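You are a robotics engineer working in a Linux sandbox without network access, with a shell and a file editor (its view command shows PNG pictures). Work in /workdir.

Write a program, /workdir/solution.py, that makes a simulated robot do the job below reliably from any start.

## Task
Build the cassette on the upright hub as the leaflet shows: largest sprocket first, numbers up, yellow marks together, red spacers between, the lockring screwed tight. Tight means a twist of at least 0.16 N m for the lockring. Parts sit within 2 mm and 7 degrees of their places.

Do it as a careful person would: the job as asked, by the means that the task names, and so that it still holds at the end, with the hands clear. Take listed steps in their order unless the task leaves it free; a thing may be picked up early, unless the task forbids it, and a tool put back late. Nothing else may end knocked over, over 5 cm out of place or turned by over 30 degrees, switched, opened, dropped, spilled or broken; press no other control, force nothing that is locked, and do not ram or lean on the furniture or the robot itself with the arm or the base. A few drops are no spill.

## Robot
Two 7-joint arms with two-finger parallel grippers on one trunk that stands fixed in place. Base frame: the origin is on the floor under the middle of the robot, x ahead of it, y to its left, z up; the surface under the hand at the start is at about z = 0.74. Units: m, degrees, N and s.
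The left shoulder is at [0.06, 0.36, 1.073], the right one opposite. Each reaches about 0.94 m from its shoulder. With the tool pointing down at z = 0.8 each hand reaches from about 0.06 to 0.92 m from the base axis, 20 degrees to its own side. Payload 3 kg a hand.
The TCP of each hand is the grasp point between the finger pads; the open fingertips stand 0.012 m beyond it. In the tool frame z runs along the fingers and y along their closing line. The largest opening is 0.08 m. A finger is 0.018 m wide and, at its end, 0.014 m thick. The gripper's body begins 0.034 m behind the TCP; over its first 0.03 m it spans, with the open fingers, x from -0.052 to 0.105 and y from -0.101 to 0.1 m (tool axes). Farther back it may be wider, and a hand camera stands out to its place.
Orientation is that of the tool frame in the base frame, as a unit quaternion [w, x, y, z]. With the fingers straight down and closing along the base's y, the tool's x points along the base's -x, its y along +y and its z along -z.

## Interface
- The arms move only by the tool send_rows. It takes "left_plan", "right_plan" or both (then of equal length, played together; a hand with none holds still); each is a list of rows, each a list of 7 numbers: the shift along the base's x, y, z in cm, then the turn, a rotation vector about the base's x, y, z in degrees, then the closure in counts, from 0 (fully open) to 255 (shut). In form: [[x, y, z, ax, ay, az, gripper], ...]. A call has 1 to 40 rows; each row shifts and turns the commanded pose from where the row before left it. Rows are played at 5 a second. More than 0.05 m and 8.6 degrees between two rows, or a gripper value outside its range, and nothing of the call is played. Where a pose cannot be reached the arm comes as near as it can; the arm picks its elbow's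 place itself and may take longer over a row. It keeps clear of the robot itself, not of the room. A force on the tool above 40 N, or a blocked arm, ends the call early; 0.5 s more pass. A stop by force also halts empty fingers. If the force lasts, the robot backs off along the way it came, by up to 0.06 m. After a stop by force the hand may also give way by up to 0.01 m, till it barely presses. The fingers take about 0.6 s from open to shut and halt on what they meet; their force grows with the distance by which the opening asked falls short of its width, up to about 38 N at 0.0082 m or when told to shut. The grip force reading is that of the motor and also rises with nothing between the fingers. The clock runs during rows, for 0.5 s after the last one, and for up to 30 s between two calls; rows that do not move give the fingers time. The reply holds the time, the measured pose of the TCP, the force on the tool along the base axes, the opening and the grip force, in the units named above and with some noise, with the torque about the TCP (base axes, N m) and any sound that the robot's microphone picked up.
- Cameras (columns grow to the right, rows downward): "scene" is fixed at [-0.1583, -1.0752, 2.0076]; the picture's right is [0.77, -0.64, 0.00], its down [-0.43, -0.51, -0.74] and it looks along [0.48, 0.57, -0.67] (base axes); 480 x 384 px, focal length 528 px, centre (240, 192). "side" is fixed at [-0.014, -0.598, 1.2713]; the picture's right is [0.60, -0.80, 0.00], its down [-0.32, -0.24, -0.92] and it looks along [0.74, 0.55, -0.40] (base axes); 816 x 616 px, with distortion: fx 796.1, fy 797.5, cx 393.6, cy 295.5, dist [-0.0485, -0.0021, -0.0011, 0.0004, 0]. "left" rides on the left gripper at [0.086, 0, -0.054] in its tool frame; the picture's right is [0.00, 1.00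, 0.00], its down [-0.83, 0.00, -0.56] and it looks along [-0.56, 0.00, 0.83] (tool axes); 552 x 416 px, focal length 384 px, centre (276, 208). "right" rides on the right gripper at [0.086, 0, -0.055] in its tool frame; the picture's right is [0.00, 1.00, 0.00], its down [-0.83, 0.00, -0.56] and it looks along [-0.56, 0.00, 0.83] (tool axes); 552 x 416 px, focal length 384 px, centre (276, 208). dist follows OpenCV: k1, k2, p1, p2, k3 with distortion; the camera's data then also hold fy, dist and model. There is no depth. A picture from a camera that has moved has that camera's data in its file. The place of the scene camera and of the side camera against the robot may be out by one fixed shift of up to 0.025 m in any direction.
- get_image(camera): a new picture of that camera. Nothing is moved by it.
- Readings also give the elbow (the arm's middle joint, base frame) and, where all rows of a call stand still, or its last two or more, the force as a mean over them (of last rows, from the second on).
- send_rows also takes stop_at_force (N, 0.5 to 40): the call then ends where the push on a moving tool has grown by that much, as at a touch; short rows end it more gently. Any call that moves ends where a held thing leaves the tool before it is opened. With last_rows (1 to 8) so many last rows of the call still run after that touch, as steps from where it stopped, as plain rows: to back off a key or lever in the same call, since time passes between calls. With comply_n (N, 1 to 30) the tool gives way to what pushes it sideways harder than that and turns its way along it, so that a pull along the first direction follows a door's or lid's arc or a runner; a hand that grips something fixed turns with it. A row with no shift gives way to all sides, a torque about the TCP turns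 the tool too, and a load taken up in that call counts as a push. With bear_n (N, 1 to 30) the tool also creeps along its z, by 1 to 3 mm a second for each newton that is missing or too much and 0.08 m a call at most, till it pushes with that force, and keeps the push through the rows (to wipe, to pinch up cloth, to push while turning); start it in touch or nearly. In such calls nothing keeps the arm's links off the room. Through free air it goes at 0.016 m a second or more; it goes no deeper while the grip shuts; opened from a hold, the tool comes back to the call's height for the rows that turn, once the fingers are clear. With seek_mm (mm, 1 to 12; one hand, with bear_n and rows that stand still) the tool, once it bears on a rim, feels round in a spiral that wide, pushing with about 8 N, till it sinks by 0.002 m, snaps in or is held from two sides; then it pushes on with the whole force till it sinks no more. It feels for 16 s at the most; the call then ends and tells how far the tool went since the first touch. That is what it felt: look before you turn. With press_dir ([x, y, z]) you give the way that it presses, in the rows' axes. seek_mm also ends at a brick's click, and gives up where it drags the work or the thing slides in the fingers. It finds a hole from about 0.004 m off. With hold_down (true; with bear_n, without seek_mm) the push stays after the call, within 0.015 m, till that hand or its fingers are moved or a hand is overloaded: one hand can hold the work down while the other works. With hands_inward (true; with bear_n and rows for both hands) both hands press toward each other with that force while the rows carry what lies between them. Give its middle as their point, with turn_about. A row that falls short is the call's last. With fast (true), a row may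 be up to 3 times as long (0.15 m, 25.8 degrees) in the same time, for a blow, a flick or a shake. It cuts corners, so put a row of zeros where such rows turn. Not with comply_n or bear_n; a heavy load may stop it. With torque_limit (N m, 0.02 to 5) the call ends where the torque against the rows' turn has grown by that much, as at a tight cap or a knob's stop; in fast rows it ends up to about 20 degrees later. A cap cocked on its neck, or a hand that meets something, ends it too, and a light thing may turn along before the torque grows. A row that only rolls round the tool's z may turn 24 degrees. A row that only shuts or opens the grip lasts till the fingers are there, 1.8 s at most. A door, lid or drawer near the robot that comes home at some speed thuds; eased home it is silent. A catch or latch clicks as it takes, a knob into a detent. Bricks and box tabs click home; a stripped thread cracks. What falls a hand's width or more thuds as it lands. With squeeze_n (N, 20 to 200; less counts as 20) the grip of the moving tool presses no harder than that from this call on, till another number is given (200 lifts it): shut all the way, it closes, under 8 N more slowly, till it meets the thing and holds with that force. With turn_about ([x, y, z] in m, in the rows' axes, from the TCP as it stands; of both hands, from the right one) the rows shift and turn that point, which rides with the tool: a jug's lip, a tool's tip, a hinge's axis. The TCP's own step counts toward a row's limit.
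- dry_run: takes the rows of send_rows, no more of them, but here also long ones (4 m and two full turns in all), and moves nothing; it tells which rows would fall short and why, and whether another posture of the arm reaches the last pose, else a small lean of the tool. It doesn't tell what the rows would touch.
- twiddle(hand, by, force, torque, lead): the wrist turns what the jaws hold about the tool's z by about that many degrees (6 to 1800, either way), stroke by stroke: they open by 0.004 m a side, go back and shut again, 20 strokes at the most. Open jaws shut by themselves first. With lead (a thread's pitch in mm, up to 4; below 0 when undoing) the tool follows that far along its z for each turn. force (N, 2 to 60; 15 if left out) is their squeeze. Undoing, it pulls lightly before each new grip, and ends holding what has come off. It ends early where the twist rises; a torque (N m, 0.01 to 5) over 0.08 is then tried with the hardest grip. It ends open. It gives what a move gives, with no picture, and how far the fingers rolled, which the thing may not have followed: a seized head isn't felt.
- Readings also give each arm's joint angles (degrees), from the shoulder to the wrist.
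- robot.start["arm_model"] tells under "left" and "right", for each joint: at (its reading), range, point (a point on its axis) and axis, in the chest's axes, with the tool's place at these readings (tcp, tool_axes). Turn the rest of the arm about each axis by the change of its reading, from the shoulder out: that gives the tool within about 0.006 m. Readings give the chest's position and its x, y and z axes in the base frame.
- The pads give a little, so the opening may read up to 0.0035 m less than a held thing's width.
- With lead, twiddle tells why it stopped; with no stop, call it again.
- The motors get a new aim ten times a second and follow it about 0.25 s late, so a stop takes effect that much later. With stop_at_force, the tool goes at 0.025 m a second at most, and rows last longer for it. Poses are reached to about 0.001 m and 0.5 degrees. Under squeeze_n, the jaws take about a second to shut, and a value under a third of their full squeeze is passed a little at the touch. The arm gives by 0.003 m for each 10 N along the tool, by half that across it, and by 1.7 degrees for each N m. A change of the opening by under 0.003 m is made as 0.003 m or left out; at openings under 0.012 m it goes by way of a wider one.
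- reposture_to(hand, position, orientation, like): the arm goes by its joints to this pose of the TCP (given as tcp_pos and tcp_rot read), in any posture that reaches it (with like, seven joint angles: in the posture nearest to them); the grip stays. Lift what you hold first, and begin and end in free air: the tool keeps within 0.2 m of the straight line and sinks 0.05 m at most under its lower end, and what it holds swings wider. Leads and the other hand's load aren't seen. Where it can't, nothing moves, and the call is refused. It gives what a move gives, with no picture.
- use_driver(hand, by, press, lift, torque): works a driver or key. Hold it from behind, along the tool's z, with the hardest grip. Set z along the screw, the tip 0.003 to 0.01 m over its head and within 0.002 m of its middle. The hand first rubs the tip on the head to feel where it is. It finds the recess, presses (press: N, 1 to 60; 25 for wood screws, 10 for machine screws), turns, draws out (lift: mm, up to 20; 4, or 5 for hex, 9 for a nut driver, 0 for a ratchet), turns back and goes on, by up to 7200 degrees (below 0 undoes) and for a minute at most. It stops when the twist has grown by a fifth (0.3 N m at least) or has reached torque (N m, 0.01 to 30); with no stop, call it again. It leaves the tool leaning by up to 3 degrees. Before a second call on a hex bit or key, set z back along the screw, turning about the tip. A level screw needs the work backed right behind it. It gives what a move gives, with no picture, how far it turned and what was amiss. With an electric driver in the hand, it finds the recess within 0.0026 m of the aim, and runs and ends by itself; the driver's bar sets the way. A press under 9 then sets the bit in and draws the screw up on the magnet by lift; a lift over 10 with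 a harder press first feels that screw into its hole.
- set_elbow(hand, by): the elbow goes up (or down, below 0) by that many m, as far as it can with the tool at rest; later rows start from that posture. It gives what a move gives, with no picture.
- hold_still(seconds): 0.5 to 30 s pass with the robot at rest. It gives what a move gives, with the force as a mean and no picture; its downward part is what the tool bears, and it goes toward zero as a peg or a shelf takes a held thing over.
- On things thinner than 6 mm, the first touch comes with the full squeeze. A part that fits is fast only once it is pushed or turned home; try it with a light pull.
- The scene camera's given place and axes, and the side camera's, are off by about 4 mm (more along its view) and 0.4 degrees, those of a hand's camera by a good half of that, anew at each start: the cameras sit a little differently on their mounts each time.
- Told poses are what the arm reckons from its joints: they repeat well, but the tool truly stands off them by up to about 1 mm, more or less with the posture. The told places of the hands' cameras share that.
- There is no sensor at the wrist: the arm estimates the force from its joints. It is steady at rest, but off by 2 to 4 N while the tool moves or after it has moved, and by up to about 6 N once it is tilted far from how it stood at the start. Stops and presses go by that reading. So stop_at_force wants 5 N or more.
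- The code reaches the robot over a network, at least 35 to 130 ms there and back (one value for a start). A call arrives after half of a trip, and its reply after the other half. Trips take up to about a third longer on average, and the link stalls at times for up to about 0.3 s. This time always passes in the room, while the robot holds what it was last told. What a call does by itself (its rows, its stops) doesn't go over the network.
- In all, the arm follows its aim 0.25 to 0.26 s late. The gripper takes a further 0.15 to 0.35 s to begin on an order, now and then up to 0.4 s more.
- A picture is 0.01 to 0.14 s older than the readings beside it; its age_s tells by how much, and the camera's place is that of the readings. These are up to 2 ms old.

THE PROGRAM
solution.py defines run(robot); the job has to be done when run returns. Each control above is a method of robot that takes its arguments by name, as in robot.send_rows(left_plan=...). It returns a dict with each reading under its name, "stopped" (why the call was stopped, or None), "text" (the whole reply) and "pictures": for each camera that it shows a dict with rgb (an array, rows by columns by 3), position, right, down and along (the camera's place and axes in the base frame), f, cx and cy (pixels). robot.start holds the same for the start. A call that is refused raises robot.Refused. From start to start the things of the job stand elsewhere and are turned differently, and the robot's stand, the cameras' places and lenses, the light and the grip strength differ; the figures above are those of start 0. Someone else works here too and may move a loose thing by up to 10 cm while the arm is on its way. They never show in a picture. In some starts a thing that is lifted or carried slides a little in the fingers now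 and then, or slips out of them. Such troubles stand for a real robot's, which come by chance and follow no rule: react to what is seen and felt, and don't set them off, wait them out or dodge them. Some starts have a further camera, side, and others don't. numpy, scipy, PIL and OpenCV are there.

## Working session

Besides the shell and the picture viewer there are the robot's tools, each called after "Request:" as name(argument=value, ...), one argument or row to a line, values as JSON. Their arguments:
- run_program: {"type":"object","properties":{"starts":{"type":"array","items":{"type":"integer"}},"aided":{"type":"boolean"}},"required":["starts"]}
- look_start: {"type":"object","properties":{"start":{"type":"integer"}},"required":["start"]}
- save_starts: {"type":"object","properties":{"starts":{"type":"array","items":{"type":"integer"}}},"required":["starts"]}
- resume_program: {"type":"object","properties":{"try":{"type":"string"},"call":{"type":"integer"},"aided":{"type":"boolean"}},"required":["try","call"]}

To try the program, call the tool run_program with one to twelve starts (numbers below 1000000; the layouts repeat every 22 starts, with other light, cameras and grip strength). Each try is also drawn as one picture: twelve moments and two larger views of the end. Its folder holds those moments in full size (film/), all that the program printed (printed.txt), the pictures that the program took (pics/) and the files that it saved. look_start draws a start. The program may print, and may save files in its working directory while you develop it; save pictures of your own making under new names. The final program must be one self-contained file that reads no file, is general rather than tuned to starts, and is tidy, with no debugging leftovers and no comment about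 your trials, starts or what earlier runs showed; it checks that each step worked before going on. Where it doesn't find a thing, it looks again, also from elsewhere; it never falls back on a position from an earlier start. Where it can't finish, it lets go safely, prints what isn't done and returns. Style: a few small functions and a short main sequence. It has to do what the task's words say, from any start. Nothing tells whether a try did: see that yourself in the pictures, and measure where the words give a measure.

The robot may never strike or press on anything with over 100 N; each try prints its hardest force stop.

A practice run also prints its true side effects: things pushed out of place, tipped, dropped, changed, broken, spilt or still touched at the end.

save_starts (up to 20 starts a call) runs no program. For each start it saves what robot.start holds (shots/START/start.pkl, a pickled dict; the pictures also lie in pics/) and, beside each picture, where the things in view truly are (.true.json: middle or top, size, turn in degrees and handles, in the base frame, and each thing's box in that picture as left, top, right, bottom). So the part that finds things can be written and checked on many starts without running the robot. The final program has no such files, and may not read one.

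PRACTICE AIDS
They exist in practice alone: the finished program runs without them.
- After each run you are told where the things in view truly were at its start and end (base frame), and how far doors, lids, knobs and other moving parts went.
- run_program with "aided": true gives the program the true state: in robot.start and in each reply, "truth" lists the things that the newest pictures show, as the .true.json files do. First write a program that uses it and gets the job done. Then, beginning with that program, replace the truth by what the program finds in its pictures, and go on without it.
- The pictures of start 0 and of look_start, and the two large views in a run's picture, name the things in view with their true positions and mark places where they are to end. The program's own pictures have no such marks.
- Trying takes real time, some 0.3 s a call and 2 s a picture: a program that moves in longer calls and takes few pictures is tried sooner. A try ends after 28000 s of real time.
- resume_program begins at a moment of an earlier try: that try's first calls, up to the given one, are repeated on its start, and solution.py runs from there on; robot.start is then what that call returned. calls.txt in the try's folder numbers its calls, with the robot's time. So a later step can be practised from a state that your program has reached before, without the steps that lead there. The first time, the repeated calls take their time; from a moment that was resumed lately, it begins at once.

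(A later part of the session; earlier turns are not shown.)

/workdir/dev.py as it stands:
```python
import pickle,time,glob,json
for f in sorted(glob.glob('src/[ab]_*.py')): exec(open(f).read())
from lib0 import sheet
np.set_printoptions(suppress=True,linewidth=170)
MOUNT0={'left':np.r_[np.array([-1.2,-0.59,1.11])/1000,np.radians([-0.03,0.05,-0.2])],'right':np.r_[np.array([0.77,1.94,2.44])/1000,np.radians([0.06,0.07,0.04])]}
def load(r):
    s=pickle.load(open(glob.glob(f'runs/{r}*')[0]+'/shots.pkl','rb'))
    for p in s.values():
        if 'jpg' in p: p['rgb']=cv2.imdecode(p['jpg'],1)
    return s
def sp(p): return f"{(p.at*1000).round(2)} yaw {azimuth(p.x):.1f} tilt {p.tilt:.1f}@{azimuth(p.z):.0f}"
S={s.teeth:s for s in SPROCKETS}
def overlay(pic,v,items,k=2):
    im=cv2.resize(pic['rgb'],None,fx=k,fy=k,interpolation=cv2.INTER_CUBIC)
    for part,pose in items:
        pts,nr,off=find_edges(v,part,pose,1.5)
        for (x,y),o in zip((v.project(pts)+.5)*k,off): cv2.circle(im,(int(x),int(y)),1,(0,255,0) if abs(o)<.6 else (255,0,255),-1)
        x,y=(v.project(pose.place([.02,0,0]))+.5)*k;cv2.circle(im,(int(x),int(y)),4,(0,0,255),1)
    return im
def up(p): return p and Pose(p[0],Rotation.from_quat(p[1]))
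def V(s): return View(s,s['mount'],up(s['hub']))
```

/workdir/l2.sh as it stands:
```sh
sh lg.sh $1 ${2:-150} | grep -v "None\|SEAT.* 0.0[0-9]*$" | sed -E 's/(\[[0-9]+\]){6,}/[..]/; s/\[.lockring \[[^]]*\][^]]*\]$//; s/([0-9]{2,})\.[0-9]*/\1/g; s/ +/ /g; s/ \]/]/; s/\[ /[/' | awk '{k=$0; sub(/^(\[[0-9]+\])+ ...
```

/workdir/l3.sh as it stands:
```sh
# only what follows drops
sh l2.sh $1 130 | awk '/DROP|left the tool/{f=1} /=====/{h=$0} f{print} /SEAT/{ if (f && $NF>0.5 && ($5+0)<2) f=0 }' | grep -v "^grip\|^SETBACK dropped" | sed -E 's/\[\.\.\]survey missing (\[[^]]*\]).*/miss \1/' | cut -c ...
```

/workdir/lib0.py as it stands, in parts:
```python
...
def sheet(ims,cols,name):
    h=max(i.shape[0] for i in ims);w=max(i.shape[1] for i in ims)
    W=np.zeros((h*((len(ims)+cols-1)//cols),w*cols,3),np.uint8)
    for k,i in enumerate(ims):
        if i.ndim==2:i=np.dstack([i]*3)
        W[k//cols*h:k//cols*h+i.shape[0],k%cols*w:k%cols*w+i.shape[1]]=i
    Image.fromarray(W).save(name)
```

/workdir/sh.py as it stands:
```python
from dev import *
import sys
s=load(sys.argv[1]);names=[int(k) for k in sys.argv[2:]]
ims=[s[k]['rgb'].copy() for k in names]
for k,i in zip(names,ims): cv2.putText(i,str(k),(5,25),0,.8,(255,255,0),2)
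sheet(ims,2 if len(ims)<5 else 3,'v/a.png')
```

View /workdir/v/a.png

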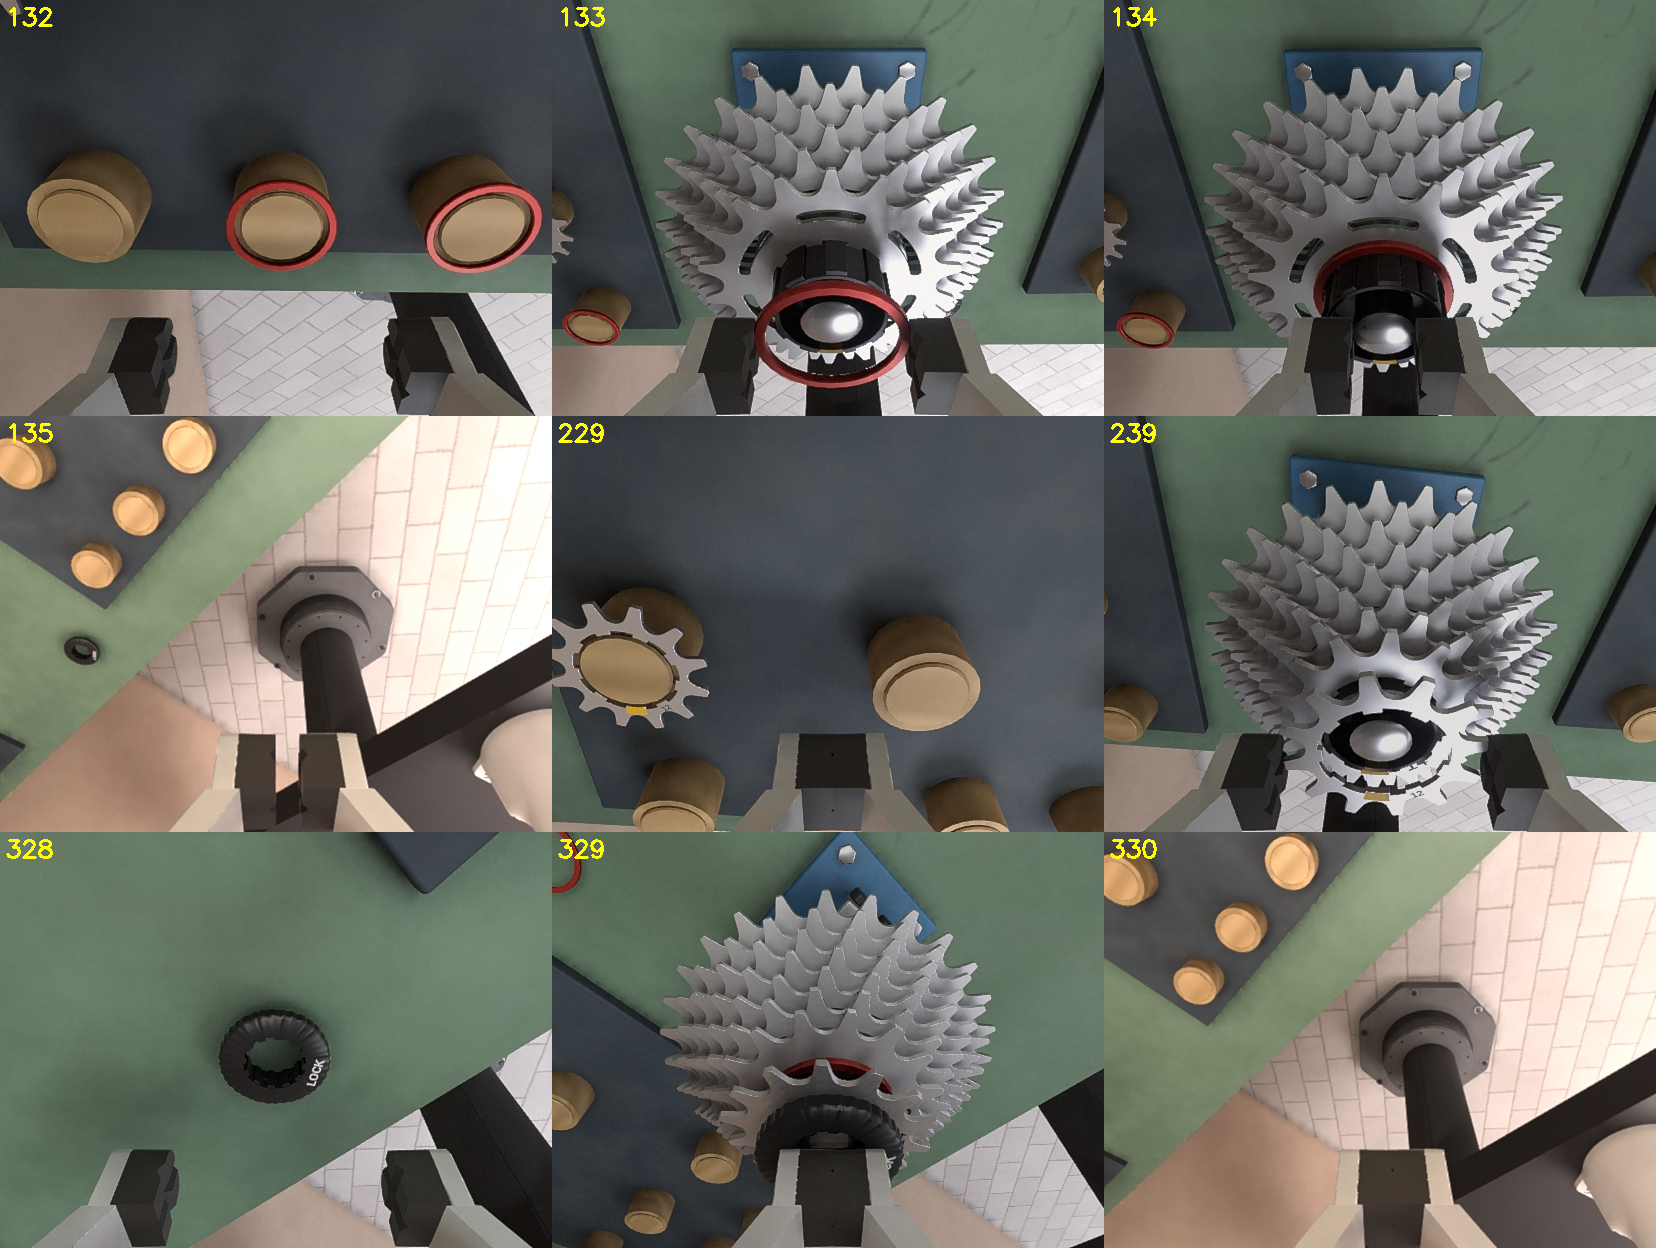

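```bash
cd /workdir; sed -n '/\[197\]/,/\[209\]/p' runs/046_start9/log.txt | cut -c1-220; python sh.py 046_start9 198 199 200 201 205 208
```

```text
[197]  sight rel [-0.4   0.13  1.11] yaw -0.0 tilt 0.0 -12 0.85 moved [ 0.07 -0.05 -0.1 ]
  reached [-0.22  0.26 -5.79] yaw 0.5 tilt 0.1@85 release -0.0067
[198]SEAT sprocket 14 [ 0.19 -0.08  0.53] yaw 1.0 tilt 0.4 158 0.74
===== spacer [610.64 294.52 778.07] yaw -0.0 tilt 0.7@-146
grip spacer side 0 lean 0.0
[199]take spacer [609.22 294.55 777.48] yaw 180.0 tilt 0.6@170 0.8333
  miss [ 0.08  0.15 -0.28]
  gripped 0.0403
DROP left [767.9  34.8 926.8] yaw 0.1 tilt 179.8@-90
SETBACK dropped
[200][201][202][203][204][205][206][207]survey missing [] ['spacer [917.33 111.13 743.76] yaw 0.0 tilt 0.2@151', 'lockring [604.22 -57.18 748.35] yaw -0.0 tilt 2.4@-110']
===== spacer [917.33 111.13 743.76] yaw 0.0 tilt 0.2@151
[208]inspect spacer [918.64 111.2  743.59] yaw -0.0 tilt 1.8@-131 1.0 
SETBACK spacer is out of reach
[209][210][211][212][213][214][215][216]survey missing [] ['lockring [607.51 -56.4  748.54] yaw 0.1 tilt 3.8@129', 'spacer [917.   111.47 743.97] yaw -0.0 tilt 0.1@-132']
```

View /workdir/v/a.png

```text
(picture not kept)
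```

```bash
cd /workdir; sh l3.sh 046_start12; echo; echo ------; sh l3.sh 046_start10
```

```text
DROP right [768 34 915] -134 t174@44
miss ['spacer']
 suspect spacer [603 289 778] 2.3 t0.5@69
[93]inspect spacer [601 290 778] -0.0 t1.0@-150 1.0 
 suspect spacer [602 437 777] 0.1 t1.9@-178
[94]inspect spacer [604 440 778] -0.0 t2.6@-164 1.0 
[95]SEAT spacer [-0.95 -0.21 -1.5] 0.0 t1.1 176 0.95
DROP left [726 220 865] -3.1 t179@152
miss ['S18', 'S14']
 suspect S18 [718 253 769] 165 t26@47
[120]inspect S18 [718 253 769] 165 t26@48 1.0 [166]
 suspect S14 [730 262 772] -22 t61@38
[121]inspect S14 [706 259 765] -5.0 t22@134 0.4375 [0.]
 suspect S14 [714 242 779] 88 t14@-55
[125]inspect S14 [707 261 763] -3.9 t22@123 0.3876 [0.]
===== S18 [718 253 769] 165 t26@48
[129]inspect S18 [717 253 769] 165 t27@48 1.0 [168]
fallen grip [717 252 777] 48 t180@0 hits 0 0
 gripped 0.0777 0.0779
 set down [-0.29 -0.19 -6.2]
[130]inspect S18 [612 -27 742] -60 t0.3@-61 1.0 [65]
[131]take S18 [611 -28 742] -59 t0.2@87 1.0
 gripped 0.0767
 reached [-0.41 -0.11 -3.1] -0.4 t0.1@107 release -0.015
 reached [0.17 -0.01 -4.7] -0.0 t0.2@-108 release -0.015
[136]SEAT S18 [-0.19 -0.23 -0.06] -0.6 t0.5 -14 0.89
DROP left [678 215 850] -1.1 t179@134
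miss ['S14']
 suspect S14 [706 234 773] 155 t43@46
[146]inspect S14 [705 233 773] 155 t43@47 0.9685 [151]
===== spacer [656 249 752] -147 t0.6@26
[147]inspect spacer [656 250 753] 0.0 t2.2@-75 1.0 
[148]take spacer [654 250 752] 180 t1.9@101 0.5667
 gripped 0.04
 reached [0.09 -0.23 -4.4] 0.2 t0.2@-105 release -0.0115
[153]SEAT spacer [-0.61 0.21 -1.2] -0.0 t1.7 160 0.94
DROP right [743 -286 820] -21 t174@-22
miss ['S14']
 suspect S14 [706 234 773] 154 t43@46
[164]inspect S14 [705 233 772] 155 t43@47 0.9606 [151]
===== S16 [742 -348 777] 146 t0.4@175
[165]inspect S16 [740 -348 775] 146 t0.3@-164 1.0 [65]
[166]take S16 [740 -348 776] 146 t0.1@103 1.0
 gripped 0.0689
 reached [0.41 0.25 -6.2] 0.2 t0.1@-120 release -0.01
[169]SEAT S16 [-0.03 -0.08 -0.14] -0.1 t0.7 -34 0.9
DROP left [658 104 880] -156 t179@12
miss ['S14']
 suspect S14 [654 140 749] 149 t11@-89
[185]inspect S14 [653 141 747] 149 t11@-90 1.0 [81]
===== S14 [653 141 747] 149 t11@-90
[186]inspect S14 [653 141 748] 149 t11@-90 1.0 [74]
fallen grip [653 139 756] 90 t172@-90 hits 0 93
 gripped 0.0616 0.0619
 set down [-0.2 -0.16 -5.9]
[187]inspect S14 [611 -25 742] -122 t0.5@-110 1.0 [71]
[188]take S14 [625 -33 742] -106 t15@36 0.1181
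SETBACK S14 is not where it was
miss []
===== S14 [668 -0.5 747] -118 t0.4@160
[197]inspect S14 [666 2.1 742] -117 t0.3@122 1.0 [58]
fallen grip [667 2.3 750] -170 t172@10 hits 0 0
[198]inspect S14 [658 -0.27 742] -118 t0.5@146 1.0 [59]
fallen grip [659 0.59 750] -146 t172@34 hits 0 0
[199]inspect S14 [644 1.2 741] -113 t0.5@155 1.0 [68]
[200]take S14 [643 0.87 741] -113 t0.0@-60 1.0
 gripped 0.0612
 left t=1890 [644 1.4 781] F[-2.0, -1.1, -1.6] w0.0512 stopped in row 9 (left hand): the held thing left the t
SETBACK stopped in row 9 (left hand): the held thing left the tool; the commanded pose is now the measured one
miss []
===== S14 [647 3.0 746] -115 t0.3@-128
[209]inspect S14 [644 1.5 742] -115 t0.8@137 1.0 [64]
[210]take S14 [644 1.5 741] -115 t0.2@112 1.0
 left t=1947 [644 0.7 752] F[-0.1, -1.9, -2.3] w0.0699 stopped in row 1 (left hand): the force on the tool pas
 gripped 0.061
 reached [0.07 0.18 -6.1] -0.1 t0.5@-99 release -0.0067
[213]SEAT S14 [-0.21 -0.03 0.1] -0.2 t0.6 -32 0.92
DROP left [766 34 912] 0.3 t178@-45
[218][219] left t=2003 [765 34 919] F[-1.5, -2.0, -0.6] w0.0 stopped in row 3 (left hand): the force on the to
miss ['spacer']
[226]SEAT spacer [-0.04 0.02 -0.27] 0.0 t1.2 178 0.87
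DROP left [718 341 819] 7.0 t179@48
miss []
===== S12 [709 397 756] -179 t1.0@128
[238]inspect S12 [709 398 752] -179 t0.9@92 0.9896 [117]
[239]take S12 [709 397 751] -179 t0.2@-46 0.9909
SETBACK the left hand fell short
miss []
===== S12 [709 397 755] -179 t0.6@143
[248]inspect S12 [709 397 751] -179 t1.7@91 1.0 [134]
[249]take S12 [709 397 751] -179 t0.2@-35 0.9818
SETBACK the left hand fell short
miss []
===== S12 [709 397 753] -179 t0.6@28
[258]inspect S12 [709 397 752] -179 t0.5@36 0.9896 [107]
[259]take S12 [709 397 752] -179 t0.2@-17 0.9906
 left t=2217 [708 397 787] F[0.3, -1.7, 0.2] w0.0697 stopped in row 3 (left hand): the force on the tool passe
GAVE UP S12 stopped in row 3 (left hand): the force on the tool passed its limit at 40 N (the readings are fro
 pressed -3.2
===== lockring [657 88 748] -0.1 t3.7@-127
[260]take lockring [659 87 748] -179 t4.3@-35 0.8167
 gripped 0.0399
ring [-1.2 0.54 6.3] 0.1 t0.1@-29
DROP left [768 34 914] 135 t176@-43
[261]SEAT lockring [0.54 -0.13 -2.1] 0.5 t3.1 -173 0.98

------
DROP right [766 85 913] 0.4 t165@0
miss ['spacer']
 suspect spacer [713 158 790] 6.0 t37@128
[95]inspect spacer [649 94 793] -0.0 t0.6@-136 0.0 
 suspect spacer [724 32 767] -5.7 t33@-176
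[99]inspect spacer [661 -30 768] 0.0 t0.4@-34 0.0 
[101]SEAT spacer [-10 9.0 1.4] -0.0 t4.1 103 0.17
[102]astray [12 -14 -7.9] -172 t41@-46 0.7583
```

```bash
cd /workdir; sed -n '/\[89\]/,/\[104\]/p' runs/046_start9/log.txt | cut -c1-200; python - <<'E'
from dev import *
a=load('046_start9');b=load('046_start12');c=load('046_start10') if 0 else None
ims=[a[k]['rgb'].copy() for k in (89,90,100)]+[b[k]['rgb'].copy() for k in (238,239,261)]
sheet(ims,3,'v/a.png')
E
ls runs/046_start10 runs/046_start10/pics | tail -20
```

```text
[89]inspect spacer [691.98 -95.75 743.51] yaw -0.0 tilt 5.2@2 1.0 
grip spacer side -135 lean -0.0
[90]take spacer [689.86 -95.56 743.3 ] yaw -180.0 tilt 0.1@-19 0.8417
   left t=771.1 [690.4 -96.1 762.2] F[-0.3, -0.5, 1.0] w0.0568   stopped in row 4 (left hand): FORCE
  miss [ 0.54 -0.54 11.6 ]
  gripped 0.0
   left t=778.3 [689.9 -95.6 762.3] F[-0.9, -1.9, 0.6] w0.0501   stopped in row 1 (left hand): the force on the tool passed its limit at 40 N (the readings are from after the stop)
   left t=781.0 [689.9 -95.6 762.3] F[-0.9, -0.5, 0.5] w0.0568   stopped in row 4 (left hand): FORCE
  miss [ 0.04 -0.04 11.7 ]
  gripped 0.0
   left t=791.9 [689.5 -95.7 762.4] F[-1.5, -0.1, 0.9] w0.0568   stopped in row 4 (left hand): FORCE
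  miss [-0.36 -0.14 11.8 ]
  gripped 0.0
  miss [0.74 0.06 1.8 ]
  gripped 0.0373
SETBACK spacer is not between the fingers
[91][92][93][94][95][96][97][98]survey missing [] ['lockring [604.51 -57.42 748.4 ] yaw -0.0 tilt 2.8@-106', 'spacer [694.34 -91.34 745.54] yaw 105.4 tilt 1.4@127']
===== spacer [694.34 -91.34 745.54] yaw 105.4 tilt 1.4@127
[99]inspect spacer [693.75 -90.49 743.47] yaw 0.0 tilt 4.4@-7 1.0 
grip spacer side -135 lean -0.0
[100]take spacer [691.87 -90.34 743.15] yaw -180.0 tilt 0.2@163 0.9083
   left t=868.4 [692.7 -91.  762. ] F[0.1, -1.0, 1.8] w0.0573   stopped in row 4 (left hand): FORCE
  miss [ 0.83 -0.66 11.55]
  gripped 0.0
  miss [ 0.33 -0.06  1.85]
  gripped 0.0373
   left t=886.9 [691.4 -90.1 752.2] F[-0.9, -0.5, 2.5] w0.0573   stopped in row 1 (left hand): the force on the tool passed its limit at 40 N (the readings are from after the stop)
   MISS left [-0.47 -0.36  2.35] 0.0412 [691.4 -90.7 764.8]
   MISS left [1.03 0.04 1.95] 0.0412 [692.9 -90.3 752.4]
  miss [1.03 0.04 1.95]
  gripped 0.0391
[101]  sight rel [0.66 1.08 6.86] yaw 0.2 tilt 0.2 -93 0.68 moved [-0.56 -0.5   0.06]
[102]  sight rel [-0.04 -0.36  1.7 ] yaw -0.4 tilt 0.5 -116 0.68 moved [ 0.01 -0.36 -0.49]
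  reached [-0.23 -0.25 -5.7 ] yaw 0.2 tilt 0.1@-53 release -0.0201
[103]SEAT spacer [-0.18 -0.13 -0.43] yaw -0.3 tilt 1.0 -71 0.91
===== sprocket 20 [ 745.34 -219.18  775.92] yaw 149.1 tilt 0.2@146
[104]inspect sprocket 20 [ 745.6  -220.59  775.82] yaw 148.9 tilt 0.1@173 1.0 [143.06]
607_right.json
607_right.png
610_right.json
610_right.png
615_left.json
615_left.png
618_left.json
618_left.png
621_left.json
621_left.png
624_left.json
624_left.png
628_left.json
628_left.png
631_left.json
631_left.png
636_left.json
636_left.png
639_left.json
639_left.png
```

View /workdir/v/a.png

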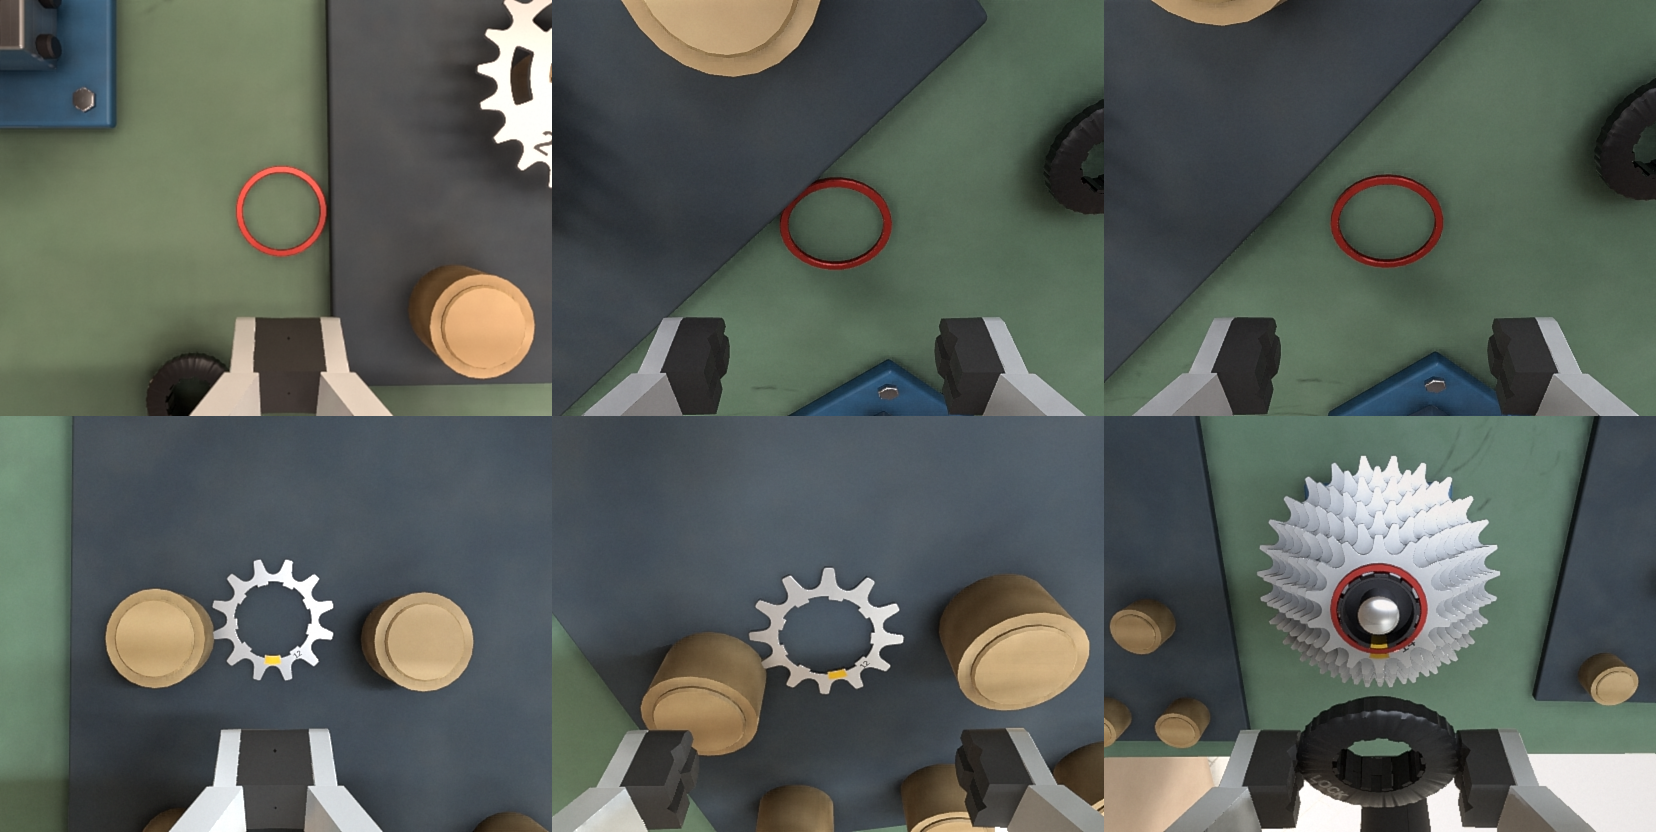

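```bash
cd /workdir; for f in runs/0[2-4]*/log.txt; do grep -H -B3 "left the tool" $f | grep -v SETBACK | grep "left the tool\|gripped\|width" | cut -c1-140; done | tail -70
```

```text
runs/024_start4/log.txt:   left t=68.8 [601.  145.  785.7] F[-0.7, -1.1, 1.0] w0.0393   stopped in row 5 (left hand): the held thing left th
runs/024_start4/log.txt:   left t=79.7 [600.8 145.  787. ] F[-1.3, -0.6, 1.0] w0.0391   stopped in row 3 (left hand): the held thing left th
runs/024_start4/log.txt:   left t=159.5 [604.2 220.2 783.8] F[-1.2, -0.3, 0.4] w0.0391   stopped in row 4 (left hand): the held thing left t
runs/024_start4/log.txt:   left t=278.9 [608.5 295.2 783.6] F[-0.9, -3.4, -0.2] w0.0391   stopped in row 7 (left hand): the held thing left 
runs/024_start4/log.txt:   left t=290.2 [608.3 295.  784.3] F[-0.4, -0.8, -0.4] w0.0389   stopped in row 4 (left hand): the held thing left 
runs/024_start4/log.txt:   left t=338.8 [608.8 296.2 784.5] F[-1.1, -0.9, -0.7] w0.0389   stopped in row 3 (left hand): the held thing left 
runs/028_start3/log.txt-  miss [-0.36  0.18 -0.44] gripped 0.0691
runs/028_start3/log.txt:   right t=956.4 [ 716.1 -247.2  801.2] F[-1.1, -2.3, -1.5] w0.0592   stopped in row 5 (right hand): the held thing 
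runs/029_start11/log.txt-  width 0.0011
runs/029_start11/log.txt:   right t=744.2 [ 722.1 -208.9 1014.7] F[0.2, 0.9, 0.6] w0.0   stopped in row 5 (right hand): the held thing left 
runs/030_start14/log.txt-  width 0.0009
runs/030_start14/log.txt:   right t=332.4 [ 650.3 -250.3 1080. ] F[-1.5, -2.2, 0.8] w0.0   stopped in row 12 (right hand): the held thing le
runs/030_start15/log.txt-  miss [ 0.67 -0.23  0.31] gripped 0.038
runs/030_start15/log.txt:   left t=761.1 [697.6 286.2 794.1] F[0.5, 0.7, 0.8] w0.0   stopped in row 3 (left hand): the held thing left the t
runs/030_start20/log.txt-  miss [-0.19  0.8   0.12] gripped 0.0403
runs/030_start20/log.txt-  width 0.0403
runs/030_start20/log.txt:   right t=803.3 [768.2 -14.  916.7] F[-0.2, 0.6, -0.2] w0.0   stopped in row 14 (right hand): the held thing left 
runs/036_start0/log.txt-  gripped 0.0372 0.041
runs/036_start0/log.txt:   left t=1129.6 [617.7  46.3 851.1] F[-0.6, 0.3, 0.5] w0.0   stopped in row 14 (left hand): the held thing left the
runs/036_start1/log.txt-  gripped 0.0402
runs/036_start1/log.txt:   right t=576.6 [752.1  44.8 969.7] F[0.2, -0.9, 1.5] w0.0303   stopped in row 13 (right hand): the held thing left
runs/038_start3/log.txt-  gripped 0.0274 0.0332
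runs/038_start3/log.txt:   left t=316.3 [820.  245.6 794.7] F[-0.1, -1.0, -0.1] w0.0   stopped in row 4 (left hand): the held thing left the
runs/038_start4/log.txt-  gripped 0.0315 0.0372
runs/038_start4/log.txt:   right t=308.0 [ 789.2 -208.2  792.5] F[1.5, 0.5, 2.2] w0.0   stopped in row 4 (right hand): the held thing left t
runs/040_start6/log.txt-  gripped 0.0422 0.0453
runs/040_start6/log.txt:   left t=334.7 [725.2 115.9 819. ] F[-0.2, 0.3, 0.2] w0.0326   stopped in row 15 (left hand): the held thing left t
runs/040_start6/log.txt-  gripped 0.0435 0.0453
runs/040_start6/log.txt:   left t=423.6 [727.2 103.5 774.4] F[-0.2, 0.9, 0.8] w0.0337   stopped in row 3 (left hand): the held thing left th
runs/040_start6/log.txt:   left t=509.2 [733.5 115.7 765.7] F[-0.2, -0.7, 4.6] w0.0071   stopped in row 1 (left hand): the held thing left t
runs/041_start7/log.txt-  gripped 0.0229 0.0292
runs/041_start7/log.txt:   right t=1607.4 [667.9  18.5 761.7] F[-0.4, 0.5, -0.5] w0.0   stopped in row 3 (right hand): the held thing left t
runs/041_start7/log.txt-  gripped 0.0254 0.0292
runs/041_start7/log.txt:   right t=2026.8 [ 672.2 -132.3  888.7] F[-0.1, -0.1, -2.8] w0.0   stopped in row 9 (right hand): the held thing le
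runs/042_start26/log.txt:   right t=410.5 [ 846.4 -392.1  877.1] F[-0.3, 1.1, -0.8] w0.0   stopped in row 5 (right hand): the held thing lef
runs/043_start10/log.txt-  gripped 0.0763
runs/043_start10/log.txt:   left t=1330.2 [616.2 104.4 758.8] F[-0.2, 0.4, 0.6] w0.0668   stopped in row 2 (left hand): the held thing left 
runs/043_start12/log.txt-  gripped 0.0769
runs/043_start12/log.txt:   left t=1834.5 [609.2  52.8 877.9] F[-1.3, -1.8, -2.4] w0.0214   stopped in row 4 (left hand): the held thing lef
runs/043_start12/log.txt-  gripped 0.0771
runs/043_start12/log.txt:   left t=1935.4 [615.1  59.3 863.1] F[-1.5, -1.9, -1.5] w0.0111   stopped in row 3 (left hand): the held thing lef
runs/043_start12/log.txt:GAVE UP sprocket 18 stopped in row 3 (left hand): the held thing left the tool; the commanded pose is now the measu
runs/043_start9/log.txt-  gripped 0.0403
runs/043_start9/log.txt:   right t=611.4 [748.  -26.8 926.7] F[1.6, -1.7, 1.8] w0.0   stopped in row 13 (right hand): the held thing left th
runs/046_start12/log.txt-  gripped 0.0612
runs/046_start12/log.txt:   left t=1890.2 [644.5   1.4 781.1] F[-2.0, -1.1, -1.6] w0.0512   stopped in row 9 (left hand): the held thing lef
runs/046_start9/log.txt-  gripped 0.0607
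runs/046_start9/log.txt:   left t=1529.4 [736.9 136.1 924. ] F[-0.1, -0.2, -0.5] w0.0386   stopped in row 6 (left hand): the held thing left
```

```bash
cd /workdir; cat runs/04[2-6]*/log.txt | grep "  miss " | sed 's/.*miss \[//; s/\]//' | awk '{print int($3+0.5)}' | sort -n | uniq -c
```

```text
    159 0
     51 1
     12 2
     30 3
      1 4
      5 5
      5 6
      1 8
      1 11
      7 12
```

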